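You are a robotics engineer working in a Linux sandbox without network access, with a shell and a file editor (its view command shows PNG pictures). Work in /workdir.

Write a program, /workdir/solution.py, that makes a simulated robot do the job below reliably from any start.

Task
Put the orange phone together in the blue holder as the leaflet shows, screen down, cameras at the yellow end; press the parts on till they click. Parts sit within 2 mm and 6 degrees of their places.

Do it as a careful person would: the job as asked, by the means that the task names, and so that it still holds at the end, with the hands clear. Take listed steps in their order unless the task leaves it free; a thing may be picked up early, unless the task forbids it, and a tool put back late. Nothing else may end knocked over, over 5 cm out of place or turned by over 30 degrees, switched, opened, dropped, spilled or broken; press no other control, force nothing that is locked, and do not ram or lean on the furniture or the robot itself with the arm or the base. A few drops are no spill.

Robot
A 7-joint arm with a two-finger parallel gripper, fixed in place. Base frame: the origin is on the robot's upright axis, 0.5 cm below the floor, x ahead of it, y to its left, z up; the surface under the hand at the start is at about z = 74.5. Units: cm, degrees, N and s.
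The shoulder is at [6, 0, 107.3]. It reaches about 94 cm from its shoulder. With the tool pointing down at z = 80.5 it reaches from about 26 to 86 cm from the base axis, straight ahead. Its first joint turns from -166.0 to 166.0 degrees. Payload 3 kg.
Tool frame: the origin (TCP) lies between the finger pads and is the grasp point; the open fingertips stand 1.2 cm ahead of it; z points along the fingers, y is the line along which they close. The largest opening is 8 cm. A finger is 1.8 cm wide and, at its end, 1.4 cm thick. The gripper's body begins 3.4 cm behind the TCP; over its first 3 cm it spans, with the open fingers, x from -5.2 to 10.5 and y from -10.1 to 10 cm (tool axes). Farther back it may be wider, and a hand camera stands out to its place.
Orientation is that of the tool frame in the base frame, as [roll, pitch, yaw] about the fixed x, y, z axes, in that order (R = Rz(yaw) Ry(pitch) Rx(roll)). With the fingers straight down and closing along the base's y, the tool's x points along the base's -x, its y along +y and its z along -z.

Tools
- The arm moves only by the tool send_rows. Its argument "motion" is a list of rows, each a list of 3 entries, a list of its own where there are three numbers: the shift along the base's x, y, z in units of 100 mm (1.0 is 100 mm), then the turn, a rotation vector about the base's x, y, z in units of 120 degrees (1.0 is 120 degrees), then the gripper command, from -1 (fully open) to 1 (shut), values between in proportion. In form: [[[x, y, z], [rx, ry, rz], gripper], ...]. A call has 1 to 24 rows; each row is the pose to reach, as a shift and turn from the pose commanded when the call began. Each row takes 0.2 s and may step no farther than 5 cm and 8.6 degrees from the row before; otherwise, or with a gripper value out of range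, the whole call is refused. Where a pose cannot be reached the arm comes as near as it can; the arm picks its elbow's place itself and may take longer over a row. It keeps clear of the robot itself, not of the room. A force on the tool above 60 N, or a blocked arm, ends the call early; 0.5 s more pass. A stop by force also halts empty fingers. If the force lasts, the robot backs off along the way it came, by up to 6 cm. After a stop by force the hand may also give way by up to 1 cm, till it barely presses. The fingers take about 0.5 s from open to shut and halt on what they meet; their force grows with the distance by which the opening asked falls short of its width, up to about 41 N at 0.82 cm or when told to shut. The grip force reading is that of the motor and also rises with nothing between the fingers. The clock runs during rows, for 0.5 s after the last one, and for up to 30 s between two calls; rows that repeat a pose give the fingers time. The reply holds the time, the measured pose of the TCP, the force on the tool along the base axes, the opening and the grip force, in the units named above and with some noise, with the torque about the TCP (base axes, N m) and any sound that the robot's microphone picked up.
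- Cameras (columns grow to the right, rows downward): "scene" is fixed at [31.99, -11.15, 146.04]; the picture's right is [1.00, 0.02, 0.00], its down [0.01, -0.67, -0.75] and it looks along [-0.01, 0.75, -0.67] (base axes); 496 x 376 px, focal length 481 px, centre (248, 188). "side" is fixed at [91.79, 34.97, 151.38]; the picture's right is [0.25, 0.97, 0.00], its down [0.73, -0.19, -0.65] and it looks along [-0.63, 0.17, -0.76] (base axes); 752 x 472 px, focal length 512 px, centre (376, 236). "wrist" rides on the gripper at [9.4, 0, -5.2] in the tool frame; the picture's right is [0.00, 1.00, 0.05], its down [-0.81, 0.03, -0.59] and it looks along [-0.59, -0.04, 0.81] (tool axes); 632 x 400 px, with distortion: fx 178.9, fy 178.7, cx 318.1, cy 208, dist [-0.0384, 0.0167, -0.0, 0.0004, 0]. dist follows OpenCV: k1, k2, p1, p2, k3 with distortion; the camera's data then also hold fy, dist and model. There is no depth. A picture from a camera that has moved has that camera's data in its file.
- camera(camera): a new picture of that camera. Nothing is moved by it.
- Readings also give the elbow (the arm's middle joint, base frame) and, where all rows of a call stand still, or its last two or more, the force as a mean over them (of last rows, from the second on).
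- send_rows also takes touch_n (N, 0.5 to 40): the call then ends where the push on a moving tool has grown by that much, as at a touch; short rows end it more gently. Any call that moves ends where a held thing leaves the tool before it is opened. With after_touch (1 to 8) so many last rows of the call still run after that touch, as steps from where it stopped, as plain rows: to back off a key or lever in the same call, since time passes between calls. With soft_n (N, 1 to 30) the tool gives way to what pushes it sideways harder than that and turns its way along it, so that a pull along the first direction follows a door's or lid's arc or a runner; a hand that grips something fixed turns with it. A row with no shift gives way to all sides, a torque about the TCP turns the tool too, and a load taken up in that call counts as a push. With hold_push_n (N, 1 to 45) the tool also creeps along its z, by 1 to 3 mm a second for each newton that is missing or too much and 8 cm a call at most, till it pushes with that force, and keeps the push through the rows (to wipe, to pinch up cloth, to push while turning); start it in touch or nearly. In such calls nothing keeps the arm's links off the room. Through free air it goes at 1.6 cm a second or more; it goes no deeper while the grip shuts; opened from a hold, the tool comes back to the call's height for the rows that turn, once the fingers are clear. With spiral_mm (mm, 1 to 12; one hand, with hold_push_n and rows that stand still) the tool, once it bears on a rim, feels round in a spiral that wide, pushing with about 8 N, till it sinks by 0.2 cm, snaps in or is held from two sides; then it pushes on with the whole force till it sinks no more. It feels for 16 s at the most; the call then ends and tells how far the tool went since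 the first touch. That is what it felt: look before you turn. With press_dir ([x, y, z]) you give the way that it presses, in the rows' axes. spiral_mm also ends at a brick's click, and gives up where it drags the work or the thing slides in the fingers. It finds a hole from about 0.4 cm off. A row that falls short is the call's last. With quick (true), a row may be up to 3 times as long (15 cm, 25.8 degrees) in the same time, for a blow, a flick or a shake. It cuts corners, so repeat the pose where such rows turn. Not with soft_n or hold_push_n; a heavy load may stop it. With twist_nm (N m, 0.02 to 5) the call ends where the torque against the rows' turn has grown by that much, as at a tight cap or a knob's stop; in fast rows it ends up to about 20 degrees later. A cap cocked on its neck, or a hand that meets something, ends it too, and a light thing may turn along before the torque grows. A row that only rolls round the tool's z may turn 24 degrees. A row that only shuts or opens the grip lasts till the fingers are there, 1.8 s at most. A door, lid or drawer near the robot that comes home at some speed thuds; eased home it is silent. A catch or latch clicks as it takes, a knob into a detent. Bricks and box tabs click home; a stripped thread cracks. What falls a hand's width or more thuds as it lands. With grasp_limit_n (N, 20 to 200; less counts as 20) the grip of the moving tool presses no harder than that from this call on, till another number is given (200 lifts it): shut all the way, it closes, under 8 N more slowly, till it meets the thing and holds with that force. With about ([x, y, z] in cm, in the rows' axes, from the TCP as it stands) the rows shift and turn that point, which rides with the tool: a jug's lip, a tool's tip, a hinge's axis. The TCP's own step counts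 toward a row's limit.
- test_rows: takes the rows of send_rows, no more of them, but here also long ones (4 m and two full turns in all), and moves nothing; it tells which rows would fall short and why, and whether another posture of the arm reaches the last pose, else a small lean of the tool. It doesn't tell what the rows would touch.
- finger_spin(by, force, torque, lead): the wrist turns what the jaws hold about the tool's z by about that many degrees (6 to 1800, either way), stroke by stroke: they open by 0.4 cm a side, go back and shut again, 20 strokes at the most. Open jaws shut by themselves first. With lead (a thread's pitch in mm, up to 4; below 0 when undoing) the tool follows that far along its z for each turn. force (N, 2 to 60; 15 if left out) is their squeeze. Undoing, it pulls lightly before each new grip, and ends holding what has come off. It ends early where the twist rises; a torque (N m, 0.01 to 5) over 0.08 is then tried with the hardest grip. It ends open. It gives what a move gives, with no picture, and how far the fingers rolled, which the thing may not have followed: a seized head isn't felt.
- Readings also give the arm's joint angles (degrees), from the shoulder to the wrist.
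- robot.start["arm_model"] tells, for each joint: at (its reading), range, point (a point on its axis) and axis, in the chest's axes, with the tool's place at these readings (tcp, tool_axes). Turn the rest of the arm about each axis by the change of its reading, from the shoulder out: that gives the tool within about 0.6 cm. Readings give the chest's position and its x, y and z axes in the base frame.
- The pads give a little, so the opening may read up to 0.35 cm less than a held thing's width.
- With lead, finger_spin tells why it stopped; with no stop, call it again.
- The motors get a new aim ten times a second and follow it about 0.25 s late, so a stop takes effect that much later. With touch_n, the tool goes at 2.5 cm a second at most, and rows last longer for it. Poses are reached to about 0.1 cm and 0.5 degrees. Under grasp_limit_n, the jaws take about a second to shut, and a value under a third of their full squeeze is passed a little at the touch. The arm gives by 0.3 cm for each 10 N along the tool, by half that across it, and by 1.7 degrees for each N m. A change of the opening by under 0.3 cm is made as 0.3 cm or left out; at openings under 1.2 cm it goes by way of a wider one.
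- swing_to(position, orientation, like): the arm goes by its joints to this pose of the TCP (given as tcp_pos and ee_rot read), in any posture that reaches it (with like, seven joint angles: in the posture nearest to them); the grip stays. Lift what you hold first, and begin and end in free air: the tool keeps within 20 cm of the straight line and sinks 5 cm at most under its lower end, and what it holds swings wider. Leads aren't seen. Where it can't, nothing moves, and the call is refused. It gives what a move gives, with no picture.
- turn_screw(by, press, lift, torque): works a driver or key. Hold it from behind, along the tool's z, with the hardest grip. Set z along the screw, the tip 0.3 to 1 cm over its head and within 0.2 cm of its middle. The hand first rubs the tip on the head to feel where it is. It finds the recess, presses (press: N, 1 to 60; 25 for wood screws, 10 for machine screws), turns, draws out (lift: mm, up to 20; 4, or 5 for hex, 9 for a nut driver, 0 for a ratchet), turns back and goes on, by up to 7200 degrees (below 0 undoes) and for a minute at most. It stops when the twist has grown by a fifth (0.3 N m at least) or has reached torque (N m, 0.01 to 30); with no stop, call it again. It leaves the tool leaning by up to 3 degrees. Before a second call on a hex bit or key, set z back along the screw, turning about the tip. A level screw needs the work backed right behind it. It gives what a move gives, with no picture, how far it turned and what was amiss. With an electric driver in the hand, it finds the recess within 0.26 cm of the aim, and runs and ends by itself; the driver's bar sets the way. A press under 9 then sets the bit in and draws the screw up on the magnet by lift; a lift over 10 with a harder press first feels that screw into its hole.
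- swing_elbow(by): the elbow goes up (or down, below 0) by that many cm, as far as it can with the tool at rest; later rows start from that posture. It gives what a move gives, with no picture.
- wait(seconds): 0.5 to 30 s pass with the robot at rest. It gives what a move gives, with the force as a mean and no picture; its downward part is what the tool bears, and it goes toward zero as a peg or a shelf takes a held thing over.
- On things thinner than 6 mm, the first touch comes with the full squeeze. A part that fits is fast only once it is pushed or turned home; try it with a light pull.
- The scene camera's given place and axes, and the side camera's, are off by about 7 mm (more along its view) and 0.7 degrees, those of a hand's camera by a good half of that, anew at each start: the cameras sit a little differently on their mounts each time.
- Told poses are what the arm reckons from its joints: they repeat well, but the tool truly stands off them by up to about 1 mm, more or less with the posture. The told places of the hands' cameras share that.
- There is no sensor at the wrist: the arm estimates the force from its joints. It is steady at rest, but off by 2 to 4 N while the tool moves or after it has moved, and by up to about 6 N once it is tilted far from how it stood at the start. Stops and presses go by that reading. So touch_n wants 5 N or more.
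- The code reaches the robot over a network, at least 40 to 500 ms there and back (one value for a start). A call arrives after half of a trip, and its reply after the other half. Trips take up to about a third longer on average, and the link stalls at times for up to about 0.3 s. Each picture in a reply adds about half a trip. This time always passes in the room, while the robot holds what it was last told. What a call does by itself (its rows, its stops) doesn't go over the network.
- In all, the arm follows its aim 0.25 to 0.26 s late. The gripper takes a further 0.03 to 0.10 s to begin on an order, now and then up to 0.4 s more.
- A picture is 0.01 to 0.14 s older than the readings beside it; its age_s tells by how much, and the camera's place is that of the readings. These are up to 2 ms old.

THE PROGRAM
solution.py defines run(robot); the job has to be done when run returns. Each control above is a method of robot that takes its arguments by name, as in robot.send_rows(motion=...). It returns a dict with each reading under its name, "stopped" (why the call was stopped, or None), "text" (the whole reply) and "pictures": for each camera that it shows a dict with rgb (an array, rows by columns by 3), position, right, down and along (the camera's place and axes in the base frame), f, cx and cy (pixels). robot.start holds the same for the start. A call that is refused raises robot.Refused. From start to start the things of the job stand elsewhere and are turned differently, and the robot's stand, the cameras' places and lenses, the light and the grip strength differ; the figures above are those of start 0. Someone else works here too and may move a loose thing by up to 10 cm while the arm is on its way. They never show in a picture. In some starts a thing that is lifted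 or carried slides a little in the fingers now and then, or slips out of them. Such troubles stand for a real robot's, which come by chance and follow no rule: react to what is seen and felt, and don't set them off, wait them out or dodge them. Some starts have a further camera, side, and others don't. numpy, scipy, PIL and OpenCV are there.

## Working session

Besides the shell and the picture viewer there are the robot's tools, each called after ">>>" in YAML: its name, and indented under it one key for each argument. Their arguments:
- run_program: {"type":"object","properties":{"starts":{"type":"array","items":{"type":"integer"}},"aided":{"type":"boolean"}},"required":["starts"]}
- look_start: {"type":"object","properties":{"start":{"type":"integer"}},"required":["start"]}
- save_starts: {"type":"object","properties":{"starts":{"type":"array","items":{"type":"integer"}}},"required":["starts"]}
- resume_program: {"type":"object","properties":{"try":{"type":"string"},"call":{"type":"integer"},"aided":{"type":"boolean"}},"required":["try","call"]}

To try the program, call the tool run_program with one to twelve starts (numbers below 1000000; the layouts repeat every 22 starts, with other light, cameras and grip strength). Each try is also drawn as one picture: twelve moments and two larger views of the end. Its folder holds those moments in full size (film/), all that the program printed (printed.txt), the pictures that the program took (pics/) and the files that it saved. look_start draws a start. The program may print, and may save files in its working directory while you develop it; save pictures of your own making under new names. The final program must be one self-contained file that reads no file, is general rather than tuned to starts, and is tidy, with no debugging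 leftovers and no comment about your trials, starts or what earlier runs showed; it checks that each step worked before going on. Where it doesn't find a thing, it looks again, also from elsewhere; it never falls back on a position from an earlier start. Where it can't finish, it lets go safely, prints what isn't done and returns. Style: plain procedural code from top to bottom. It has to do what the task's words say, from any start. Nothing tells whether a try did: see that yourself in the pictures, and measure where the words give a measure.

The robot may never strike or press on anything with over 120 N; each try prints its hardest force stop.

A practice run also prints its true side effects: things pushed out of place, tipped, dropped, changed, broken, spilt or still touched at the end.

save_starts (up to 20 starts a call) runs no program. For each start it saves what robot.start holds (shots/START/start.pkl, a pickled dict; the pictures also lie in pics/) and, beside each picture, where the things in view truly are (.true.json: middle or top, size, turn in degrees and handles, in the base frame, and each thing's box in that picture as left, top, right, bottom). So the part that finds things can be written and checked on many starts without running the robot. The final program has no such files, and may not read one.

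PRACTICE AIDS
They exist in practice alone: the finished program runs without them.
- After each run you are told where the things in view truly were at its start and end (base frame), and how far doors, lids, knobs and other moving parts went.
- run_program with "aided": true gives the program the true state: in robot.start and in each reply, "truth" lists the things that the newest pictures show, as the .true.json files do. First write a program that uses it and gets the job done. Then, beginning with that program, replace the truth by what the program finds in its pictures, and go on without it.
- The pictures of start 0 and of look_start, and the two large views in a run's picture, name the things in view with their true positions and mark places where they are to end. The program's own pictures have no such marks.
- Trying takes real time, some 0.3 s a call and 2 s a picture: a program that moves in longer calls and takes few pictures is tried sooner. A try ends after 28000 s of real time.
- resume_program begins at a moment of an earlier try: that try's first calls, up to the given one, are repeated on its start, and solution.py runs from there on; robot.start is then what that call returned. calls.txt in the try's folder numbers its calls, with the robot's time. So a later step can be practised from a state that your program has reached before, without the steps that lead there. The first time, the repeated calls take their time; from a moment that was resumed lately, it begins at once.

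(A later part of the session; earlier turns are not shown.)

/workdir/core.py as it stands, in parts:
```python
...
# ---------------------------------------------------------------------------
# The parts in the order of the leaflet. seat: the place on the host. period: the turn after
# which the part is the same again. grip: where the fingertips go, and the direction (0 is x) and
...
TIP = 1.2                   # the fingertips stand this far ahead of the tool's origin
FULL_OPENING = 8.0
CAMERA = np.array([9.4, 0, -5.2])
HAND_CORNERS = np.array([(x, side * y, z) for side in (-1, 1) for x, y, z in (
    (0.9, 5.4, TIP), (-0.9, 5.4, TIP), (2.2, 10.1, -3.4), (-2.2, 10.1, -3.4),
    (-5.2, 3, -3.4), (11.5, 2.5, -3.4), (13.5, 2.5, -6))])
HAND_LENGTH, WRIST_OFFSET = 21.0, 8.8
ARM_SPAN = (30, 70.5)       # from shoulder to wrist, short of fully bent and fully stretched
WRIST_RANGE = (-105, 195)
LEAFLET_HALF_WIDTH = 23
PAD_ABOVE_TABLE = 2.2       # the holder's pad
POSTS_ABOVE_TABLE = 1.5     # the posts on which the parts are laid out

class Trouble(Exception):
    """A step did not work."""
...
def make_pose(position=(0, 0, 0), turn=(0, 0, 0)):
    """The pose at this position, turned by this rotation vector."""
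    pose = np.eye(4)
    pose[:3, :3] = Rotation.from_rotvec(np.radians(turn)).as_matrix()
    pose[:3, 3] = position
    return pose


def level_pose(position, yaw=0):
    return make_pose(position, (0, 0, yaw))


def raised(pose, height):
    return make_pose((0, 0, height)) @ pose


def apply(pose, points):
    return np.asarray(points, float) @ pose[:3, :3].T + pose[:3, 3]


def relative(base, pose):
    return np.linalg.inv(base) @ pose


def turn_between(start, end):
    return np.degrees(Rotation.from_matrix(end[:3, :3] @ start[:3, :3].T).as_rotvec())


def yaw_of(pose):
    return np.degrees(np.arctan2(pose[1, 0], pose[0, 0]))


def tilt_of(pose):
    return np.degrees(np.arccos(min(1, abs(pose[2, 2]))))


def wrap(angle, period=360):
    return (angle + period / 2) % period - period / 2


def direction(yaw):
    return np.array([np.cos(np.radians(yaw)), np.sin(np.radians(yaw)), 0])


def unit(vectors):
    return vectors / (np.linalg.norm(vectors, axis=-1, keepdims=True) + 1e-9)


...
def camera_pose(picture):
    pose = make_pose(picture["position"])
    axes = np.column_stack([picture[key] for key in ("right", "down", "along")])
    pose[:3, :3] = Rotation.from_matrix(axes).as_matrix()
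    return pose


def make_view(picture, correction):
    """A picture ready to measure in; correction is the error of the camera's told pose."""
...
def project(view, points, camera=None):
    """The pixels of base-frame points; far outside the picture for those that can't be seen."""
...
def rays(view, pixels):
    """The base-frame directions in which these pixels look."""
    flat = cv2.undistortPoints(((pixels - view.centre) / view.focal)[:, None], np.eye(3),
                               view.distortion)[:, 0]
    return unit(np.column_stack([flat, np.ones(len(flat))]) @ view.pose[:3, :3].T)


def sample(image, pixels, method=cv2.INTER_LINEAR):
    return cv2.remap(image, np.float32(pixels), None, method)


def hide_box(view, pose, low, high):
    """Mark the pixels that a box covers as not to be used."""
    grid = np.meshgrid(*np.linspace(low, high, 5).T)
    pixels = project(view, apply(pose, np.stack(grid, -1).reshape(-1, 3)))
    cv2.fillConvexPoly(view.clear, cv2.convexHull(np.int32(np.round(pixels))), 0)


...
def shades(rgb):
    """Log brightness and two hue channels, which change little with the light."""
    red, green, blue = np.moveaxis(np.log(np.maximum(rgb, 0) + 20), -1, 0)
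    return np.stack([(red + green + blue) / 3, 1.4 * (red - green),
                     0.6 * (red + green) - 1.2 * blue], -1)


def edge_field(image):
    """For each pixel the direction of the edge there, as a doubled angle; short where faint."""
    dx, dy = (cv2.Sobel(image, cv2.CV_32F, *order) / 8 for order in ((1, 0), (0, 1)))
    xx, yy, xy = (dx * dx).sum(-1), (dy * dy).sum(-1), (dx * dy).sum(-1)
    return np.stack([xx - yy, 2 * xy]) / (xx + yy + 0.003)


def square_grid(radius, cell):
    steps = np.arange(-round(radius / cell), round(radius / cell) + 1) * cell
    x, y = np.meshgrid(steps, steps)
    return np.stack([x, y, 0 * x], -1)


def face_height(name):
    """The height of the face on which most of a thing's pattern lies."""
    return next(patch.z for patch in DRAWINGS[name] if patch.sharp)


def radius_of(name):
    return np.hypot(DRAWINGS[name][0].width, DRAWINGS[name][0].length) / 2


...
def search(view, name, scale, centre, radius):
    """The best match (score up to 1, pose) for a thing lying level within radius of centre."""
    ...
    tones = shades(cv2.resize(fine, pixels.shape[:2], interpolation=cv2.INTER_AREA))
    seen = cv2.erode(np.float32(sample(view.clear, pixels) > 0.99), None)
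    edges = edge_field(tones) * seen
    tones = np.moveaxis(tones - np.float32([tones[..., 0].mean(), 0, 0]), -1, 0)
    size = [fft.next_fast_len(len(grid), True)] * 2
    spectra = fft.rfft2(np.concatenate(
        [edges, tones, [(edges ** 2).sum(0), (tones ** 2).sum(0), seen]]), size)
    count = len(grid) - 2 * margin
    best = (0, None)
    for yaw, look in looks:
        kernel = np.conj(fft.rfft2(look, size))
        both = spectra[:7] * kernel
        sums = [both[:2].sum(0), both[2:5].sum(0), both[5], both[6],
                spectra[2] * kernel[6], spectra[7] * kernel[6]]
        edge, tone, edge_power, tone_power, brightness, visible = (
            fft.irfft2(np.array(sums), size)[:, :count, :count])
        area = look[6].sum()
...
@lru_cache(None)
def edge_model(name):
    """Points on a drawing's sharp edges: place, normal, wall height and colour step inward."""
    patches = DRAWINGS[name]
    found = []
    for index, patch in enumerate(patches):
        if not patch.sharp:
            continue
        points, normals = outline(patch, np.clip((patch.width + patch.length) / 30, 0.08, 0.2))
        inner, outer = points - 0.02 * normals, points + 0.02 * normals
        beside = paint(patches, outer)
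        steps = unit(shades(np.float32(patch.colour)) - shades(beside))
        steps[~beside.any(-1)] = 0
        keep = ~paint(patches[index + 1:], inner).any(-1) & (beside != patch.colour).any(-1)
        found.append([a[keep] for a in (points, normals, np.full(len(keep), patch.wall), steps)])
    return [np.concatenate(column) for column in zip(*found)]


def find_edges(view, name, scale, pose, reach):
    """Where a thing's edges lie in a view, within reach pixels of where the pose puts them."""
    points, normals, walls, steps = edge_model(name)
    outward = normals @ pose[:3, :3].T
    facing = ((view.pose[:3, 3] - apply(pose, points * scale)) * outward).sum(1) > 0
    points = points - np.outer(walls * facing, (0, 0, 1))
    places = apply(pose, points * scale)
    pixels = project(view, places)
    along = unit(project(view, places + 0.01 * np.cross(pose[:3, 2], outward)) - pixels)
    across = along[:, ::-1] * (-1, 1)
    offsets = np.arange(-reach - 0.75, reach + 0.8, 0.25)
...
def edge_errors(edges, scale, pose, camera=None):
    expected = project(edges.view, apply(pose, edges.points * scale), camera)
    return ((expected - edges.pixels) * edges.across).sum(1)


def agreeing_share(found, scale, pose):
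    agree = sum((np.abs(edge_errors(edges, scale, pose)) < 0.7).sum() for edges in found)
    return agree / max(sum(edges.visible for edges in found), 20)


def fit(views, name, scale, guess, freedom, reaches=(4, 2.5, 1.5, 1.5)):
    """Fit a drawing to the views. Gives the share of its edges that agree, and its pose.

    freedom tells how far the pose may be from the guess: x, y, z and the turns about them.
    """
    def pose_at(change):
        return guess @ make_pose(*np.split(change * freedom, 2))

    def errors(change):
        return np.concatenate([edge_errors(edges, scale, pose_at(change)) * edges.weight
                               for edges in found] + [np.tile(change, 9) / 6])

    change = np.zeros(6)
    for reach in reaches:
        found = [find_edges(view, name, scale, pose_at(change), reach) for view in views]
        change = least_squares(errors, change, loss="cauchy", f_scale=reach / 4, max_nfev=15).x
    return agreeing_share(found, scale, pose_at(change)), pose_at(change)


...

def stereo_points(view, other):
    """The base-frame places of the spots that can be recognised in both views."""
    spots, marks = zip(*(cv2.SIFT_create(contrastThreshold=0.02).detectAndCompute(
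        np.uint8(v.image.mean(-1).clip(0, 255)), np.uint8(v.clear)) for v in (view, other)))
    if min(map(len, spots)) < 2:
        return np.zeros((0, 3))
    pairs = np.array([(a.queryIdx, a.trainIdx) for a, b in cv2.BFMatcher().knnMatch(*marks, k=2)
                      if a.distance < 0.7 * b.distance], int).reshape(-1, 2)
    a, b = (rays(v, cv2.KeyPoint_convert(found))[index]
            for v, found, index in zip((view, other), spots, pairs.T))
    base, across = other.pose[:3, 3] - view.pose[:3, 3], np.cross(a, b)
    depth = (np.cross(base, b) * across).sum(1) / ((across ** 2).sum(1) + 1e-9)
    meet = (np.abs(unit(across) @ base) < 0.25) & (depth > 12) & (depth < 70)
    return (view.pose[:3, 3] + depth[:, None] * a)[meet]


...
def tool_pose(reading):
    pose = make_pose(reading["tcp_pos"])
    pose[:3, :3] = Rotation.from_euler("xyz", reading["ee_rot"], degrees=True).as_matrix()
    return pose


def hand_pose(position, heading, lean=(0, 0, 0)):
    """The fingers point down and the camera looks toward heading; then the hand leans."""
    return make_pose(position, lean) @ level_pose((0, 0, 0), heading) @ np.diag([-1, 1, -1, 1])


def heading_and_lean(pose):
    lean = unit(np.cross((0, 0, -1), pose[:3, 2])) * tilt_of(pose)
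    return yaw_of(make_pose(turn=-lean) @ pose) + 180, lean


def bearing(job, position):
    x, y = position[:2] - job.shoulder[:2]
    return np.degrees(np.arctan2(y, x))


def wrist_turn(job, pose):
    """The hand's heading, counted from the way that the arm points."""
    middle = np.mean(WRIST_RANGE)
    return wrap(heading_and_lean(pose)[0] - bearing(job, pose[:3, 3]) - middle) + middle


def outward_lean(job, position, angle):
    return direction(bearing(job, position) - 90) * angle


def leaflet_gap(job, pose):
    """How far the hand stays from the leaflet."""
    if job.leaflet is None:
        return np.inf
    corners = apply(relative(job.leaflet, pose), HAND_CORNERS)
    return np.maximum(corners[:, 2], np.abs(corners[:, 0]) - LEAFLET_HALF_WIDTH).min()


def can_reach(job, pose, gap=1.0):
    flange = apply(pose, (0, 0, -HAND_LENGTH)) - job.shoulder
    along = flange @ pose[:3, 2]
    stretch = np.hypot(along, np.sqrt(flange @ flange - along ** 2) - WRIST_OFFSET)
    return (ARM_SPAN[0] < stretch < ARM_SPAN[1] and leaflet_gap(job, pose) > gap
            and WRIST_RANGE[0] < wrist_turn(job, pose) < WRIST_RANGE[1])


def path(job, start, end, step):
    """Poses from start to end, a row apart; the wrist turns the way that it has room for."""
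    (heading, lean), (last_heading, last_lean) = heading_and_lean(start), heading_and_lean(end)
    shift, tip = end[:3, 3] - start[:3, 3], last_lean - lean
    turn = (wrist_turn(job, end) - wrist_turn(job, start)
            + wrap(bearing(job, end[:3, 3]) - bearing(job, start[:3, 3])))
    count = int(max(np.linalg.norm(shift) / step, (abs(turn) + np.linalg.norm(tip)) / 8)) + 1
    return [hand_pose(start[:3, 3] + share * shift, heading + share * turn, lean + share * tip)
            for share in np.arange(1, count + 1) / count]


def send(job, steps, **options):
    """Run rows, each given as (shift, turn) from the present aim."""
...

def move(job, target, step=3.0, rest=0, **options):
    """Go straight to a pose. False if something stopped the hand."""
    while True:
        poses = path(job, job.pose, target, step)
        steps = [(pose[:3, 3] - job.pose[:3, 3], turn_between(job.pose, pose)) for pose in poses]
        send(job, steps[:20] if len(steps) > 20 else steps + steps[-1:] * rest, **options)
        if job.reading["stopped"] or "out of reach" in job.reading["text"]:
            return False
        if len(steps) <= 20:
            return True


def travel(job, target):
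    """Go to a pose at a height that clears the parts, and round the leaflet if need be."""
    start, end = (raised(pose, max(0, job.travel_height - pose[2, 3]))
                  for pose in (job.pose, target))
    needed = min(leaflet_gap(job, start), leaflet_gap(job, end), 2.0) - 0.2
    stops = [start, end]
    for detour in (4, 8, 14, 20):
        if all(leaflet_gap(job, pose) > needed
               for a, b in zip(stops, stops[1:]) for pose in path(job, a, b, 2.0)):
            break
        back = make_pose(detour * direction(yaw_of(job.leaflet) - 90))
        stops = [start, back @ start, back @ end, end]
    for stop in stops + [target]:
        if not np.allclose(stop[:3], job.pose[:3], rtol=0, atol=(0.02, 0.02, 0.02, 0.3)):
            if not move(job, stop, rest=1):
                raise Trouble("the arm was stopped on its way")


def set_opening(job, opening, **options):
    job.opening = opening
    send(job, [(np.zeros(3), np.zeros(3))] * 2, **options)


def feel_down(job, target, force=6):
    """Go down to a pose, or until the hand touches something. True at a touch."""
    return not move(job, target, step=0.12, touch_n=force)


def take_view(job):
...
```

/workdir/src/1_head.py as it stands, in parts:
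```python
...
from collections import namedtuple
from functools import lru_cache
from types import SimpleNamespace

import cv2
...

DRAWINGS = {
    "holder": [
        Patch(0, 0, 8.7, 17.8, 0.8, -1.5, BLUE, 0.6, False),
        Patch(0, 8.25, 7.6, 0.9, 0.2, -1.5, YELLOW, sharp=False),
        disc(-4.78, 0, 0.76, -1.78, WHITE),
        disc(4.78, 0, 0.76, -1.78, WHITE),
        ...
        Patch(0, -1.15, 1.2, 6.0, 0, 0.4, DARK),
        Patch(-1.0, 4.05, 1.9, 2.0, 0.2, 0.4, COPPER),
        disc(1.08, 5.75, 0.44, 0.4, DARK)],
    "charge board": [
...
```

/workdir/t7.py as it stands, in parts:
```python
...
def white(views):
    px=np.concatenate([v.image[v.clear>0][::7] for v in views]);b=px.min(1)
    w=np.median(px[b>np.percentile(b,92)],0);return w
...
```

View /workdir/v/a.png

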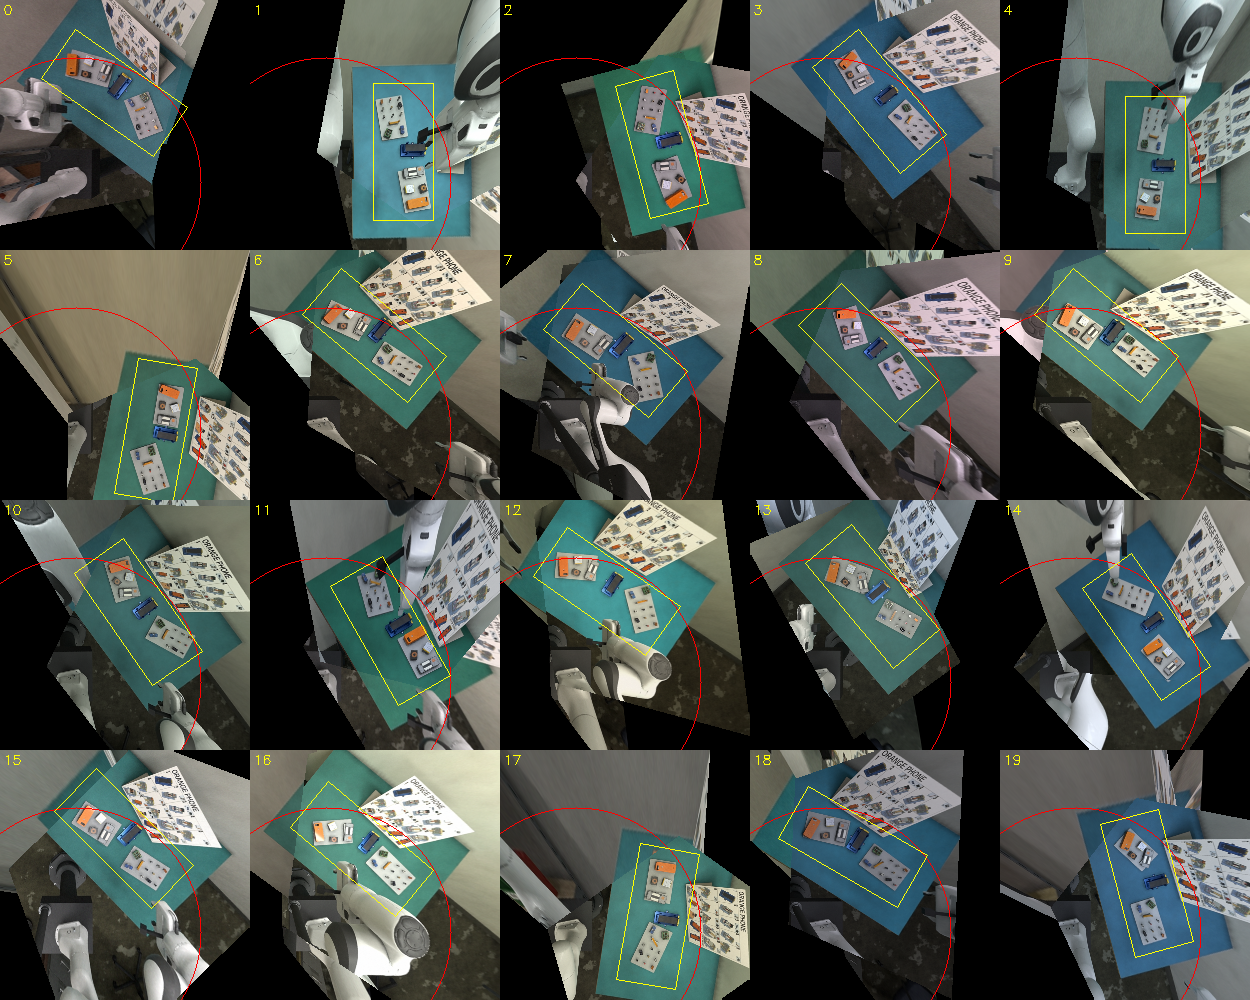

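```bash
cd /workdir && python - <<'E'
import re
s=open('src/1_head.py').read()
a=s.index('DRAWINGS = {')
body=s[a:]
body=re.sub(r'": \[\n','": (\n',body)
body=re.sub(r'\],\n(    "|\})',r'),\n\1',body)
body=body.replace("COPPER, 0.3)),","COPPER, 0.3),),").replace("-1.15,","-1.1,").replace("-1.0, 4.05","-1.0, 4.1").replace("1.08, 5.75","1.08, 5.8")
s=s[:a]+body
s=s.replace("from functools import lru_cache\n","from functools import lru_cache\nfrom itertools import product\n")
open('src/1_head.py','w').write(s)

s=open('src/2_parts.py').read()
a=s.index('# The parts in the order');b=s.index('\n# ----',a)
s=s[:a]+'''# The parts in the order of the leaflet, at nominal size.
#   seat     its place in the phone
#   period   the turn after which it is the same again
#   grip     y and z of the fingertips on it; they always close across the phone
#   lift     how far above the seat it is let go, where neighbours are under the fingers
#   presses  x, y and z of the spots at which it is pressed home, and the opening for that

Part = namedtuple("Part", "seat period grip lift presses")

PARTS = {
    "screen frame": Part((0, 0, 0), 360, (-0.6, 0.08), 0, []),
    "charge board": Part((0, -5.35, 0.4), 360, (0, 0.04), 0.1, [(0, 0, 0.38, 1.5)]),
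    "main board": Part((0, 4.25, 0.4), 360, (-1.0, 0.04), 0, [(0, 0, 0.38, 0)]),
    "flex strip": Part((0, -1.125, 0.4), 180, (3.5, 0.44), 0,
                       [(0, 3.65, 0.75, 0), (0, -3.65, 0.75, 0)]),
    "earpiece": Part((1.68, 5.47, 0.64), 180, (0, 0.17), 0, [(0, 0, 0.46, 0)]),
    "memory module": Part((1.415, 3.75, 0.64), 180, (0.1, 0.16), 0, [(0, 0.1, 0.4, 0)]),
    "heat spreader": Part((-1.11, 3.75, 0.64), 180, (0.1, 0.1), 0.33, [(0, 0.1, 0.3, 0)]),
    "large camera": Part((-1.72, 5.47, 0.64), 90, (0.1, 0.17), 0, [(-0.1, 0, 0.6, 0)]),
    "small camera": Part((-0.15, 5.47, 0.64), 90, (0.1, 0.2), 0.43, [(0.4, 0, 0.6, 0)]),
    "loudspeaker": Part((1.56, -5.63, 0.64), 180, (-0.4, 0.22), 0.15, [(0.2, -0.3, 0.52, 0)]),
    "vibration motor": Part((-1.525, -5.62, 0.64), 1, (-0.5, 0.19), 0.18, [(-0.2, -0.4, 0.45, 0)]),
    "battery": Part((0, -1.1, 0.5), 360, (0, 0.1), 0, [(0, 0, 0.56, 0)]),
    "charging coil": Part((0, -1.1, 0.7), 180, (0, 0.04), 0, [(0, 0, 0.44, 0)]),
    "back shell": Part((0, 0, 0.3), 360, (-0.6, 0.4), 0, [(0, 0, 1.15, 0)]),
    "fingerprint reader": Part((0, 2.55, 1.3), 1, (0, 0.18), 0, [(0, 0, 0.4, 0)]),
    "lens cover": Part((-0.99, 5.52, 1.3), 180, (0, 0.18), 0, [(0, 0, 0.42, 0)]),
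}
'''+s[b:]
s=s.replace("FULL_OPENING = 8.0","FINGER_HALF_WIDTH = 0.9\nFULL_OPENING = 8.0").replace("(30, 70.5)","(30, 71.0)").replace("(-105, 195)","(-112, 202)").replace("LEAFLET_HALF_WIDTH = 23","LEAFLET_HALF_WIDTH = 27")
s=s.replace("PAD_ABOVE_TABLE = 2.2 ","PAD_ABOVE_TABLE = 2.0 ").replace("POSTS_ABOVE_TABLE = 1.5","POSTS_ABOVE_TABLE = 1.4")
open('src/2_parts.py','w').write(s)

s=open('src/4_vision.py').read()
s=s.replace('''def edge_model(name):''','def edge_model(patches):').replace('''colour step inward."""
    patches = DRAWINGS[name]
''','''colour step inward."""
''')
s=s.replace("def find_edges(view, name,","def find_edges(view, drawing,").replace("= edge_model(name)","= edge_model(drawing)")
a=s.index('def fit(views');b=s.index('def stereo_points')
s=s[:a]+'''def soften(errors, limit):
    """Errors whose squares grow only slowly beyond the limit, so that strays count little."""
    return np.sign(errors) * limit * np.sqrt(np.log1p((errors / limit) ** 2))


def fit(views, drawing, scale, guess, freedom, reaches=(4, 2.5, 1.5, 1.5)):
    """Fit a drawing to the views. Gives the share of its edges that agree, and its pose.

    freedom tells how far the pose may be from the guess: x, y, z and the turns about them.
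    """
    def pose_at(change):
        return guess @ make_pose(*np.split(change * freedom, 2))

    def errors(change):
        pose = pose_at(change)
        return np.concatenate([soften(edge_errors(edges, scale, pose), reach / 4) * edges.weight
                               for edges in found] + [change])

    change = np.zeros(6)
    for reach in reaches:
        found = [find_edges(view, drawing, scale, pose_at(change), reach) for view in views]
        change = least_squares(errors, change, max_nfev=15).x
    return agreeing_share(found, scale, pose_at(change)), pose_at(change)


def fit_camera(views, name, scale, guess):
    """Fit the camera's correction and the kit's scale to views of a level thing of known height.

    Gives the share of edges that agree, the scale, the thing's pose and the correction.
    """
    def solution(change):
        shift, turn, (x, y, yaw), (growth,) = np.split(change, (3, 6, 9))
        return (scale + 0.05 * growth, guess @ level_pose((x, y, 0), 5 * yaw),
                make_pose(shift, 0.4 * turn))

    def errors(change):
        size, pose, correction = solution(change)
        return np.concatenate([
            soften(edge_errors(edges, size, pose, edges.view.told @ correction), reach / 4)
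            * edges.weight for edges in found] + [change])

    drawing, found = DRAWINGS[name], []
    for view in views:
        _, pose = max((search(view, name, scale, guess[:3, 3] + (0, 0, height), 3)
                       for height in np.arange(-2, 2.1, 0.5)), key=first)
        _, pose = fit([view], drawing, scale, pose, (0.5, 0.5, 0.5, 0.3, 0.3, 4))
        found.append(find_edges(view, drawing, scale, pose, 2))
    change = np.zeros(10)
    for reach in (40, 4, 2.5, 1.5, 1.5):
        change = least_squares(errors, change, max_nfev=20).x
        size, pose, correction = solution(change)
        for view in views:
            view.pose = view.told @ correction
        found = [find_edges(view, drawing, size, pose, min(reach, 4)) for view in views]
    return agreeing_share(found, size, pose), size, pose, correction


def meeting_depth(base, ray, other):
    """How far along a ray it passes nearest to another one that starts base away from it."""
    across = np.cross(ray, other)
    return (np.cross(base, other) * across).sum(-1) / ((across ** 2).sum(-1) + 1e-9)


'''+s[b:]
s=s.replace('''    base, across = other.pose[:3, 3] - view.pose[:3, 3], np.cross(a, b)
    depth = (np.cross(base, b) * across).sum(1) / ((across ** 2).sum(1) + 1e-9)
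    meet = (np.abs(unit(across) @ base) < 0.25) & (depth > 12) & (depth < 70)''','''    base = other.pose[:3, 3] - view.pose[:3, 3]
    depth = meeting_depth(base, a, b)
    meet = (np.abs(unit(np.cross(a, b)) @ base) < 0.25) & (depth > 12) & (depth < 70)''')
s=s.replace("best = (0, None)","best = (0, level_pose(centre))")
s=s.replace('''    a, b = (rays(v,''','''    if not len(pairs):
        return np.zeros((0, 3))
    a, b = (rays(v,''')
s+='''

def locate(views, name, scale, centre, radius):
    """The best match (confidence up to 1, pose) for a part in two views, at whatever height."""
    face = (0, 0, face_height(name) * scale)
    eyes = [view.pose[:3, 3] for view in views]
    matches = [search(view, name, scale, centre, radius) for view in views]
    ray, other = (unit(pose[:3, 3] + face - eye) for (_, pose), eye in zip(matches, eyes))
    meeting = eyes[0] + meeting_depth(eyes[1] - eyes[0], ray, other) * ray - face
    if 0.2 < abs(meeting[2] - centre[2]) < 4:
        matches += [search(view, name, scale, meeting, 1) for view in views]
    results = []
    for score, pose in matches:
        for turn in (0, 180) if PARTS[name].period == 360 else (0,):
            share, fitted = fit(views, DRAWINGS[name], scale, pose @ level_pose((0, 0, 0), turn),
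                                (0.3, 0.3, 0.3, 1, 1, 6))
            results.append(((score + share) / 2, fitted))
    return max(results, key=first)
'''
open('src/4_vision.py','w').write(s)

s=open('src/5_motion.py').read()
a=s.index('def move(')
s=s[:a]+'''def move(job, target, step=3.0, rest=0, **options):
    """Go straight to a pose. False if something stopped the hand."""
    while True:
        poses = path(job, job.pose, target, step)
        steps = [(pose[:3, 3] - job.pose[:3, 3], turn_between(job.pose, pose)) for pose in poses]
        send(job, steps[:20] if len(steps) > 20 else steps + steps[-1:] * rest, **options)
        if job.reading["stopped"] or "out of reach" in job.reading["text"]:
            return False
        if len(steps) <= 20:
            return True


def settle(job, target):
    """Take out the error that the friction in the joints leaves after a move."""
    for _ in range(5):
        if (np.abs(target[:3, 3] - job.pose[:3, 3]).max() < 0.02
                or not move(job, target, rest=1)):
            return


def shift(job, *shifts):
    """Shift the aim by each of these in turn, all counted from where it is now."""
    send(job, [(step, np.zeros(3)) for step in shifts])


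def above_parts(job, pose):
    """The pose, raised if need be until the hand clears everything on the table."""
    return raised(pose, max(0, job.clear_height - apply(pose, HAND_CORNERS)[:, 2].min()))


def travel(job, target):
    """Go to above a pose at a height that clears the parts, and round the leaflet if need be."""
    start, end = above_parts(job, job.pose), above_parts(job, target)
    needed = min(leaflet_gap(job, start), leaflet_gap(job, end), 2.0) - 0.2
    stops = [start, end]
    for detour in (4, 8, 14, 20):
        if all(leaflet_gap(job, pose) > needed and stretch(job, pose) < ARM_SPAN[1] + 0.3
               for a, b in zip(stops, stops[1:]) for pose in path(job, a, b, 2.0)):
            break
        stops = [start, *(make_pose(-detour * direction(bearing(job, pose[:3, 3]))) @ pose
                          for pose in (start, end)), end]
    for stop in stops:
        if not np.allclose(stop[:3], job.pose[:3], rtol=0, atol=(0.02, 0.02, 0.02, 0.3)):
            if not move(job, stop, step=1.0 if stop is start else 3.0, rest=1):
                raise Trouble("the hand was stopped on its way, or lost what it held")


def set_opening(job, opening):
    job.opening = opening
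    shift(job, np.zeros(3), np.zeros(3))


def feel_down(job, target):
    """Go down to a pose, or until the hand touches something. True at a touch."""
    return not move(job, target, step=0.15, touch_n=7)


def take_view(job):
    """A picture of the wrist camera, with the fingers marked as in the way."""
    view = make_view(job.robot.camera(camera="wrist")["pictures"]["wrist"], job.correction)
    view.image *= job.white_balance
    half = job.reading["opening"] / 2
    for side in (-1, 1):
        hide_box(view, job.pose, (-1, side * (half - 0.1), -4), (1, side * (half + 1.5), TIP + 0.1))
    hide_box(view, job.pose, (-3, -12, -5), (3, 12, -1.8))
    return view


def viewpoint(job, point, heading, back, height, aside):
    """The hand pose that has the camera behind, above and beside a point; None if out of reach."""
    place = point - back * direction(heading) + (0, 0, height) + aside * direction(heading + 90)
    for angle in range(0, 41, 4):
        pose = hand_pose((0, 0, 0), heading, outward_lean(job, point, angle))
        pose[:3, 3] = place - pose[:3, :3] @ job.camera
        pose = above_parts(job, pose)
        if can_reach(job, pose):
            return pose
    return None


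def look_at(job, point, heading, back, height, asides=(0,)):
    """Take views of a point, from as near to the wanted heading as the arm can."""
    job.opening = FULL_OPENING
    for further, turn in product((0, 4, 8), sorted(range(-165, 181, 15), key=abs)):
        poses = [viewpoint(job, point, heading + turn, back + further, height + further, aside)
                 for aside in asides]
        if all(pose is not None for pose in poses):
            views = []
            for pose in poses:
                travel(job, pose)
                views.append(take_view(job))
            return views
    return []


def look_closely(job, point, heading, radius):
    """Two views from the left and the right that show everything within radius of a point."""
    aside = 2.8 + 0.15 * radius
    return look_at(job, point, heading, 2.5 + 0.85 * radius, 8 + 0.5 * radius, (-aside, aside))
'''
a=s.index('def can_reach');b=s.index('def path(')
s=s[:a]+'''def stretch(job, pose):
    """The distance from the shoulder to the wrist."""
    flange = apply(pose, (0, 0, -HAND_LENGTH)) - job.shoulder
    along = flange @ pose[:3, 2]
    return np.hypot(along, np.sqrt(flange @ flange - along ** 2) - WRIST_OFFSET)


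def can_reach(job, pose):
    return (ARM_SPAN[0] < stretch(job, pose) < ARM_SPAN[1] and leaflet_gap(job, pose) > 1.0
            and WRIST_RANGE[0] < wrist_turn(job, pose) < WRIST_RANGE[1])


'''+s[b:]
open('src/5_motion.py','w').write(s)
E
cat > src/6_setup.py <<'E'


# ---------------------------------------------------------------------------
# Getting to know the workplace
# ---------------------------------------------------------------------------

def begin(robot):
    start = robot.start
    pose = tool_pose(start)
    return SimpleNamespace(
        robot=robot, reading=start, pose=pose, opening=FULL_OPENING, clicks=0,
        shoulder=np.add(start["chest position"], start["arm_model"]["point"][0]),
        camera=relative(pose, camera_pose(start["pictures"]["wrist"]))[:3, 3],
        correction=np.eye(4), white_balance=np.ones(3, np.float32), scale=1.0,
        clear_height=TABLE_HEIGHT + 8, leaflet=None, holder=None, phone=None,
        places={}, mounted=[])


def find_holder(job):
    """Find the holder in the fixed cameras' pictures, then face it and find it again."""
    middle = job.shoulder + (40, 35, TABLE_HEIGHT + PAD_ABOVE_TABLE - job.shoulder[2])
    _, guess = max((search(make_view(picture, np.eye(4)), "holder", 1, middle, 50)
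                    for picture in job.robot.start["pictures"].values()), key=first)
    for turn in (0, -25, 25, -50, 50):
        heading = np.clip(bearing(job, guess[:3, 3]) + turn, -30, 85)
        lookout = hand_pose(job.shoulder + 50 * direction(heading) - (0, 0, 5), heading)
        job.reading = job.robot.swing_to(
            position=list(lookout[:3, 3]), like=[heading, 0, 0, 130, 0, 50, 0],
            orientation=list(Rotation.from_matrix(lookout[:3, :3]).as_euler("xyz", degrees=True)))
        job.pose = tool_pose(job.reading)
        ahead = np.append((job.shoulder + 65 * direction(heading))[:2], middle[2])
        score, job.holder = search(take_view(job), "holder", 1, ahead, 30)
        if score > 0.45:
            return
    raise Trouble("the holder was not found")


def find_leaflet(job):
    """Find the plane of the leaflet, which stands behind the holder, and the colour of white."""
    heading = yaw_of(job.holder) + 90
    views = look_at(job, job.holder[:3, 3], heading, 10, 22, (-7, 0, 7))
    if not views:
        raise Trouble("the holder is out of reach")
    pixels = np.concatenate([view.image[view.clear > 0] for view in views])
    paleness = pixels.min(1)
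    job.white_balance = 170 / np.median(pixels[paleness >= np.percentile(paleness, 92)], 0)
    _, job.holder = search(views[1], "holder", 1, job.holder[:3, 3], 6)
    points = np.concatenate([stereo_points(*pair) for pair in zip(views, views[1:])])
    points = apply(np.linalg.inv(job.holder), points)
    points = points[(points[:, 1] > 8) & (points[:, 2] > 1)]
    most, leaflet = 12, make_pose((0, 10, 0), (60, 0, 0))
    for yaw, slope in product(range(-45, 46), range(52, 76)):
        plane = level_pose((0, 0, 0), yaw) @ make_pose(turn=(slope, 0, 0))
        local = points @ plane[:3, :3]
        near = np.abs(local[:, 2, None] - local[:, 2]) < 0.4
        if near.sum(1).max(initial=0) > most:
            local = local[near[near.sum(1).argmax()]]
            most, leaflet = len(local), plane @ make_pose((local.min(0) + local.max(0)) / 2)
    job.leaflet = job.holder @ leaflet @ make_pose((0, 0, 0.8))


def feel_holder(job):
    """Measure the height of the holder's pad with the fingertips."""
    job.opening = 0
    pose = fingertip_pose(job, apply(job.holder, (0, -2, 0)), yaw_of(job.holder))
    travel(job, pose)
    for _ in range(4):
        feel_down(job, raised(pose, -3))
        height = job.pose[2, 3]
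        push(job, 8)
        if job.lowest[2, 3] > height - 0.2:
            job.holder = raised(job.holder, job.lowest[2, 3] - pose[2, 3])
            job.clear_height = job.holder[2, 3] + 2.7
            return
    raise Trouble("the holder was not felt")


def calibrate(job, name, guess):
    """Measure the camera's error and the kit's scale on a thing of known height; give its pose."""
    heading, views = yaw_of(guess) + 90, []
    for extra in (0, 2):
        for turn, back, height, aside in ((0, 8, 9, -3), (0, 8, 16, 4), (-85, 4, 11, 0),
                                          (-85, 10, 10, 0), (85, 4, 11, 0), (85, 10, 10, 0)):
            views += look_at(job, apply(guess, (0, -1, 0)), heading + turn,
                             back + extra, height + extra, (aside,))
        share, scale, pose, correction = fit_camera(views, name, job.scale, guess)
        if share > 0.5:
            job.scale, job.correction = scale, correction
            job.camera = relative(job.pose, views[-1].pose)[:3, 3]
            return pose
    raise Trouble(f"the camera could not be checked on the {name}")


def table_spots(job, height):
    """Points at this height above the table, near enough together to see all of it."""
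    rows = [[(x, y, height - PAD_ABOVE_TABLE) for x in range(-36, 37, 12)] for y in (-17, -5, 7)]
    return apply(job.holder, rows[0] + rows[1][::-1] + rows[2])


def covers(job, name, pose, point):
    """Whether a point is within the outline of a thing."""
    edge = DRAWINGS[name][0]
    x, y, _ = np.abs(apply(np.linalg.inv(pose), point))
    return x < job.scale * edge.width / 2 + 0.7 and y < job.scale * edge.length / 2 + 0.7


def sightings(job, spot, names):
    """Look at a spot and give the best match there (confidence, name, pose) for each part."""
    found = []
    for view in look_at(job, spot, yaw_of(job.holder) + 90, 9, 16):
        size = job.scale * np.array([3.6, 7.6, 0])
        hide_box(view, job.holder, -size - (0, 0, 1.5), size + (0, 0, 0.5))
        for name in names:
            score, pose = search(view, name, job.scale, spot, 10)
            share, pose = fit([view], DRAWINGS[name], job.scale, pose, (0.3, 0.3, 0.1, 1, 1, 6))
            found.append(((2 * score + share) / 3, name, pose))
    return found


def survey(job):
    """Look the table over and note where each part lies."""
    found = [sighting for spot in table_spots(job, POSTS_ABOVE_TABLE)
             for sighting in sightings(job, spot, PARTS)]
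    for confidence, name, pose in sorted(found, key=lambda s: -s[0] - 0.03 * radius_of(s[1])):
        taken = any(covers(job, *place, pose[:3, 3]) for place in job.places.items())
        if name not in job.places and not taken and confidence > 0.4:
            job.places[name] = pose
E
cat > src/7_work.py <<'E'


# ---------------------------------------------------------------------------
# Looking for a part and for its seat
# ---------------------------------------------------------------------------

def seat_of(job, name):
    return job.phone @ make_pose(job.scale * np.array(PARTS[name].seat))


def miss_of(job, name, pose):
    """How far a part is from its seat: the shift in the phone's axes, and the turn."""
    miss = relative(seat_of(job, name), pose)
    return miss[:3, 3], wrap(yaw_of(miss), PARTS[name].period)


def phone_drawing(names):
    """The drawing of these parts put together."""
    return tuple(patch._replace(x=patch.x + x, y=patch.y + y, z=patch.z + z)
                 for name in names for x, y, z in [PARTS[name].seat] for patch in DRAWINGS[name])


def measure_phone(job, name):
    """Measure anew where the phone is around a part's seat: it has some play in the holder."""
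    views = look_closely(job, seat_of(job, name)[:3, 3], yaw_of(job.phone) + 90,
                         max(radius_of(name), 2))
    share, pose = fit(views, phone_drawing(job.mounted), job.scale, job.phone,
                      (0.1, 0.1, 0.001, 0.001, 0.001, 0.3), (3, 2, 1.5))
    if share < 0.3:
        raise Trouble("the phone does not look as it should")
    job.phone = pose


def inspect(job, name, guess):
    """Look closely for a part at a place. Gives the confidence that it is there, and its pose."""
    plan = plan_to_seat(job, name, guess)
    heading = heading_and_lean(plan.pick)[0] if plan else bearing(job, guess[:3, 3])
    views = look_closely(job, guess[:3, 3], heading, radius_of(name))
    if not views:
        return 0, guess
    return locate(views, name, job.scale, guess[:3, 3], 2.5)


def confirm(job, name, guess):
    """The pose of a part if it is found near a guess, seen from right in front; else None."""
    for _ in range(2):
        confidence, pose = inspect(job, name, guess)
        if confidence > SURE and np.linalg.norm(pose[:3, 3] - guess[:3, 3]) < 1.2:
            return pose
        if confidence < SURE - 0.15:
            break
        guess = pose
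    return None


def find(job, name):
    """The pose of a part: where it was last, or else wherever it is found on the table."""
    last = job.places.get(name, job.holder)
    pose = confirm(job, name, last)
    if pose is not None:
        return pose
    spots = table_spots(job, POSTS_ABOVE_TABLE / 2)
    near = np.append(last[:2, 3], spots[0, 2])
    for spot in [near, *sorted(spots, key=lambda spot: np.linalg.norm(spot - near))]:
        for confidence, _, guess in sightings(job, spot, [name]):
            pose = confirm(job, name, guess) if confidence > 0.45 else None
            if pose is not None:
                return pose
    raise Trouble("it was not found")


# ---------------------------------------------------------------------------
# Planning how to take a part
# ---------------------------------------------------------------------------
# pick and put are poses of the hand, held is the part's pose in the hand.

Plan = namedtuple("Plan", "pick put held width")


def grip_pose(y, z, lean, roll=0):
    """The hand closing along x, with the fingertips about y and their lowest edge at z."""
    pose = hand_pose((0, 0, 0), 90, (lean, roll, 0))
    rise = FINGER_HALF_WIDTH * abs(np.sin(np.radians(lean)))
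    pose[:3, 3] = (0, y + np.clip(lean / 30, -0.5, 0.5), z + rise) - TIP * pose[:3, 2]
    return pose


def fingertip_pose(job, point, yaw):
    """The hand with its fingertips on a point; if it has to lean, then with their lower edge."""
    for lean in (0, *range(4, 31, 2)):
        pose = hand_pose((0, 0, 0), yaw + 90, lean * direction(yaw))
        pose[:3, 3] = point - pose[:3, :3] @ (FINGER_HALF_WIDTH * (lean > 0), 0, TIP)
        if can_reach(job, raised(pose, -1)):
            return pose
    raise Trouble("the holder is out of reach")


def plan_to_seat(job, name, pose):
    """A grip that takes a part straight to its seat, as upright as can be; None if none does."""
    part, seat = PARTS[name], seat_of(job, name)
    grips = [grip_pose(*job.scale * np.array(part.grip), lean) for lean in range(0, 31, 2)]
    for grip in [grip for grip in grips if can_reach(job, seat @ grip)][:3]:
        picks = [pose @ level_pose((0, 0, 0), turn) @ grip
                 for turn in range(0, 360, max(part.period, 15))]
        picks = [pick for pick in picks if can_reach(job, pick)]
        if picks:
            pick = min(picks, key=lambda pick: abs(wrist_turn(job, pick)))
            return Plan(pick, seat @ grip, np.linalg.inv(grip), job.scale * DRAWINGS[name][0].width)
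    return None


def free_spot(job, radius):
    """The emptiest place on the table in front of the holder."""
    middle = apply(job.holder, (0, -13 - radius, -PAD_ABOVE_TABLE))
    best = (np.inf, middle)
    for view in look_at(job, middle, yaw_of(job.holder) + 90, 14, 26):
        for x, y in product(range(-9, 10, 3), (0, -3, -6)):
            spot = middle + job.holder[:3, :3] @ (x, y, 0)
            tones = shades(sample(view.image, project(view, square_grid(radius + 2, 0.2) + spot)))
            clutter = np.linalg.norm(edge_field(tones), axis=0).mean() + 0.001 * np.hypot(x, y)
            best = min(best, (clutter, spot), key=first)
    return best[1]


def plan_to_table(job, name, pose, spot):
    """A grip that brings a part to a spot on the table, from where it can go to its seat."""
    part, edge = PARTS[name], DRAWINGS[name][0]
    y, z = job.scale * np.array(part.grip)
    shifts = (0, -4, 4) if edge.length > 10 else (0,)
    options = []
    for turn in range(0, 360, 15 if part.period == 1 else 90 if abs(y) < 2 else 180):
        width = job.scale * (edge.length if turn % 180 else edge.width)
        options += [(abs(lean) + abs(roll) * (1 + width) + abs(along), turn, along, lean, roll, width)
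                    for along, lean, roll in product(shifts, range(-33, 34, 3), range(-6, 7, 2))
                    if width < FULL_OPENING - 1]
    for _, turn, along, lean, roll, width in sorted(options):
        depth = min(z, 0.06) if z < 0.3 else z
        depth += width / 2 * abs(np.sin(np.radians(roll)))
        grip = level_pose((0, 0, 0), turn) @ grip_pose(along + y * (abs(y) > 2), depth, lean, roll)
        if not can_reach(job, pose @ grip):
            continue
        for yaw in (0, 45, -45, 90, -90):
            place = level_pose(spot, yaw_of(job.holder) + yaw)
            if can_reach(job, place @ grip) and plan_to_seat(job, name, place):
                return Plan(pose @ grip, place @ grip, np.linalg.inv(grip), width)
    raise Trouble("it is out of reach")


# ---------------------------------------------------------------------------
# Handling a part
# ---------------------------------------------------------------------------

def holds(job, plan):
    return -0.3 < job.reading["opening"] - plan.width < 0.2


def take(job, name, plan):
    """Grip a part and lift it."""
    job.opening = plan.width + 1.0
    travel(job, plan.pick)
    move(job, raised(plan.pick, 1.0), step=0.5, touch_n=10)
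    settle(job, raised(plan.pick, job.pose[2, 3] - plan.pick[2, 3]))
    if feel_down(job, plan.pick) and job.pose[2, 3] > plan.pick[2, 3] + 0.15:
        raise Trouble("the fingers met something beside it")
    settle(job, plan.pick)
    set_opening(job, 0)
    if not holds(job, plan):
        set_opening(job, plan.width + 1.0)
        raise Trouble("the fingers did not get it")
    return take_view(job)


def wiggle(job, radius):
    """Bear down lightly and circle, so that what is under the fingers finds its way in."""
    down = np.array([0, 0, -0.3])
    shift(job, *(down + radius * direction(angle) for angle in range(0, 541, 30)), down, down)


def let_go(job, plan):
    """Open the fingers a little and draw the hand up."""
    set_opening(job, plan.width + 0.4)
    move(job, above_parts(job, raised(job.pose, 1)), step=0.7)


def put_in(job, name, plan):
    """Lower a part into its seat and let go of it."""
    lift = job.scale * PARTS[name].lift
    for height in (0.8, 0.6):
        move(job, raised(plan.put, height), step=1.0)
        settle(job, raised(plan.put, height))
    if lift:
        if not feel_down(job, raised(plan.put, lift)):
            settle(job, raised(plan.put, lift))
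    else:
        if not feel_down(job, raised(plan.put, 0.22)):
            settle(job, raised(plan.put, 0.22))
            feel_down(job, raised(plan.put, -0.25))
        for radius in (0.15, 0.25, 0.35):
            if job.pose[2, 3] > plan.put[2, 3] + 0.25:
                wiggle(job, radius)
    job.places[name] = seat_of(job, name)
    let_go(job, plan)


def put_down(job, name, plan):
    """Lower a part onto the table and let go of it."""
    move(job, raised(plan.put, 1.0), step=0.5, touch_n=10)
    feel_down(job, raised(plan.put, -0.6))
    job.places[name] = job.pose @ plan.held
    let_go(job, plan)


def carry(job, name, pose):
    """Bring a part to its seat, or else to a place on the table from where it can go there."""
    direct = plan_to_seat(job, name, pose)
    plan = direct or plan_to_table(job, name, pose, free_spot(job, job.scale * radius_of(name)))
    before = take(job, name, plan)
    try:
        travel(job, plan.put)
    except Trouble:
        job.places[name] = level_pose(np.append(job.pose[:2, 3], pose[2, 3] - 1), yaw_of(job.pose @ plan.held))
        raise
    after = take_view(job)
    plan = check_grip(job, name, plan, before, after)
    if direct:
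        put_in(job, name, plan)
    else:
        put_down(job, name, plan)


def check_grip(job, name, plan, before, after):
    return plan


def push(job, force):
    """Press straight down, harder and harder up to this force, and ease off. True at a click."""
    clicks, total = job.clicks, np.zeros(3)
    down = -0.25 * (0.3 * direction(bearing(job, job.pose[:3, 3])) + (0, 0, 1))
    for _ in range(24):
        step = down + 0.008 * np.multiply(job.reading["contact_force"], (1, 1, 0))
        shift(job, step / 2, step)
        total += step
        if job.clicks > clicks or job.reading["contact_force"][2] > force or job.reading["stopped"]:
            break
    job.lowest = job.pose
    if not job.reading["stopped"]:
        shift(job, *np.outer((-0.3, -0.6, -1, -1), total))
    return job.clicks > clicks


def press_home(job, name):
    """Press a part that lies in its seat until it clicks. True if it did."""
    for x, y, z, opening in PARTS[name].presses:
        spot = apply(seat_of(job, name), job.scale * np.array([x, y, z]))
        pose = fingertip_pose(job, spot, yaw_of(job.phone))
        job.opening = job.scale * opening
        travel(job, pose)
        move(job, raised(pose, 0.6), step=1.0)
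        settle(job, raised(pose, 0.6))
        feel_down(job, raised(pose, -0.2))
        push(job, 46 if job.clicks == 0 else 15)
        move(job, above_parts(job, pose), step=0.7)
    return job.clicks > 0 or not PARTS[name].presses


def mount(job, name):
    """Get a part into its seat and press it home."""
    for _ in range(6):
        try:
            if job.mounted:
                measure_phone(job, name)
            for _ in range(4):
                pose = find(job, name)
                job.places[name] = pose = level_pose(pose[:3, 3], yaw_of(pose))
                miss, turn = miss_of(job, name, pose)
                if np.hypot(*miss[:2]) < 0.2 and abs(miss[2]) < 0.4 and abs(turn) < 8:
                    if press_home(job, name):
                        job.mounted.append(name)
                        return
                    break
                job.clicks = 0
                carry(job, name, pose)
        except Trouble as trouble:
            print(f"{name}: {trouble}; trying again")
    raise Trouble(f"the {name} could not be put in")


def run(robot):
    job = begin(robot)
    try:
        find_holder(job)
        find_leaflet(job)
        feel_holder(job)
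        job.phone = job.holder = calibrate(job, "holder", job.holder)
        survey(job)
        for name in PARTS:
            mount(job, name)
            if name == "screen frame":
                job.phone = calibrate(job, name, job.phone)
    except (Trouble, robot.Refused) as trouble:
        print(f"Not done: {trouble}. Missing:", ", ".join(list(PARTS)[len(job.mounted):]))
    move(job, raised(job.pose, 10))
E
sed -i 's/^CAMERA = .*$//; s/^PAD_ABOVE_TABLE/SURE = 0.6                  # the confidence from which a close look counts as having found a part\nTABLE_HEIGHT = 74.3         # roughly; the true height is felt\nPAD_ABOVE_TABLE/' src/2_parts.py
cat > devlog.py <<'E'


# ---- development logging ----
import pickle, time
LOG=[];TXT=open('log.txt','w')
def say(*a): print(*a,file=TXT,flush=True)
def pk(v): return SimpleNamespace(**dict(vars(v),image=cv2.imencode('.png',np.clip(v.image,0,255).astype(np.uint8))[1],clear=np.packbits(v.clear>0)))
def keep(job,tag,views,**k): LOG.append(dict(tag=tag,views=[pk(v) for v in views],scale=job.scale,tool=job.pose,phone=job.phone,mounted=list(job.mounted),**k));return len(LOG)-1
def mm(a): return ' '.join('%.1f'%(10*x) for x in a)
def ps(P): return '(%.2f %.2f %.2f) %.1f'%(*P[:3,3],yaw_of(P))
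D=SimpleNamespace(views=[],calls=0,tr='',job=None,states={})
def hook(f):
    old=globals()[f.__name__[2:]]
    globals()[f.__name__[2:]]=lambda *a,**k:f(old,*a,**k)
@hook
def h_take_view(old,job):
    v=old(job);D.views.append(v);D.views=D.views[-14:];return v
@hook
def h_send(old,job,steps,**k):
    old(job,steps,**k);t=job.reading['text'];D.job=job
    x=[l[:60] for l in t.split('\n') if l.startswith('heard') or 'reach' in l or (l.startswith('stopped') and 'as much as' not in l)]
    if x: say('    !',D.calls,x,ps(job.pose))
    D.tr+=' %.0f/%.0f:%.1f'%(job.reading['contact_force'][2],np.dot(job.reading['contact_force'],direction(bearing(job,job.pose[:3,3]))),(job.pose[2,3]-getattr(D,'z',0))*10)
@hook
def h_fit_camera(old,views,name,scale,guess):
    r=old(views,name,scale,guess);say('cal',keep(D.job,'c '+name,views,name=name,pose=r[2]),name,'%.2f s=%.4f'%r[:2],ps(r[2]),r[3][:3,3].round(2),turn_between(np.eye(4),r[3]).round(2),'f',views[0].focal[0]);return r
@hook
def h_locate(old,views,name,*a):
    r=old(views,name,*a);m,t=miss_of(D.job,name,r[1])
    say('  loc',keep(D.job,'l '+name,views,name=name,pose=r[1]),'%.2f'%r[0],ps(r[1]),'tilt %.1f'%tilt_of(r[1]),('miss '+mm(m)+' %.1f'%t) if np.linalg.norm(m)<3 else '');return r
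@hook
def h_measure_phone(old,job,name):
    P=job.phone
    try: old(job,name)
    finally: d=relative(P,job.phone);say('  phone',keep(job,'p '+name,D.views[-2:],name=name,pose=seat_of(job,name)),mm(d[:2,3]),'%.2f'%yaw_of(d))
@hook
def h_sightings(old,job,spot,names):
    r=old(job,spot,names)
    if r: i=keep(job,'s '+r[0][1],D.views[-1:],name=r[0][1],pose=r[0][2],spot=spot,holder=job.holder)
    if len(r)==1: say('  sight',i,'%.2f'%r[0][0],ps(r[0][2]))
    return r
@hook
def h_survey(old,job):
    old(job);say('survey',{n:ps(p) for n,p in job.places.items()});say('leaflet',ps(relative(job.holder,job.leaflet)))
@hook
def h_take(old,job,name,plan):
    try: return old(job,name,plan)
    finally: say('  take',D.calls,'off',mm((job.pose-plan.pick)[:3,3]),'open %.2f/%.2f'%(job.reading['opening'],plan.width),'lean %.0f wrist %.0f'%(tilt_of(plan.pick),wrist_turn(job,plan.pick)));D.tp=job.pose
@hook
def h_check_grip(old,job,name,plan,before,after):
    a=fit([before],DRAWINGS[name],job.scale,D.tp@plan.held,(.02,.2,.02,2,.5,2));b=fit([after],DRAWINGS[name],job.scale,job.pose@plan.held,(.02,.2,.02,2,.5,2))
    o=''
    for (q,P),T in ((a,D.tp),(b,job.pose)): d=relative(T@plan.held,P);o+=' | %.2f '%q+mm(d[:3,3])+' '+str(turn_between(np.eye(4),d).round(1))
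    say('  hand',keep(job,'h '+name,[before,after],name=name,pose=job.pose@plan.held,poses=[D.tp@plan.held,job.pose@plan.held],held=plan.held),o,job.reading['opening'])
    return old(job,name,plan,before,after)
@hook
def h_let_go(old,job,plan):
    say('  letgo',D.calls,mm(job.phone[:3,:3].T@(job.pose-plan.put)[:3,3]),job.reading['contact_force']);old(job,plan)
@hook
def h_wiggle(old,job,*a):
    z=job.pose[2,3];old(job,*a);say('  wiggle',a,mm([job.pose[2,3]-z]))
@hook
def h_fingertip_pose(old,*a):
    r=old(*a);D.z=r[2,3];D.fp=r;return r
@hook
def h_push(old,job,*a):
    D.tr='';z=job.pose[2,3];r=old(job,*a);say('  push',D.calls,'lean %.0f'%tilt_of(job.pose),mm([z-D.z]),'|',D.tr,'| xy',mm(job.holder[:2,:2].T@(job.lowest-D.fp)[:2,3]));return r
@hook
def h_mount(old,job,name):
    say('==',name,'call',D.calls,'t',job.reading['t']);D.states[name]=(D.calls,pickle.dumps({k:v for k,v in vars(job).items() if k not in('robot','reading')}))
    return old(job,name)
class Counting:
    def __init__(s,r): s.r=r;s.start=r.start;s.Refused=r.Refused
    def __getattr__(s,n):
        def f(**k): D.calls+=1;return getattr(s.r,n)(**k)
        return f
@hook
def h_run(old,robot):
    try: (resume if 'resume' in globals() else old)(Counting(robot))
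    finally: pickle.dump(LOG,open('log.pkl','wb'));pickle.dump(D.states,open('states.pkl','wb'));say('cpu',time.process_time())
E
cat > mk.sh <<'E'
cat src/[1-9]*.py > core.py; cat core.py devlog.py > solution.py; python -m pyflakes core.py 2>/dev/null; python -c "import core"
E
sh mk.sh
```

```text
(no output)
```

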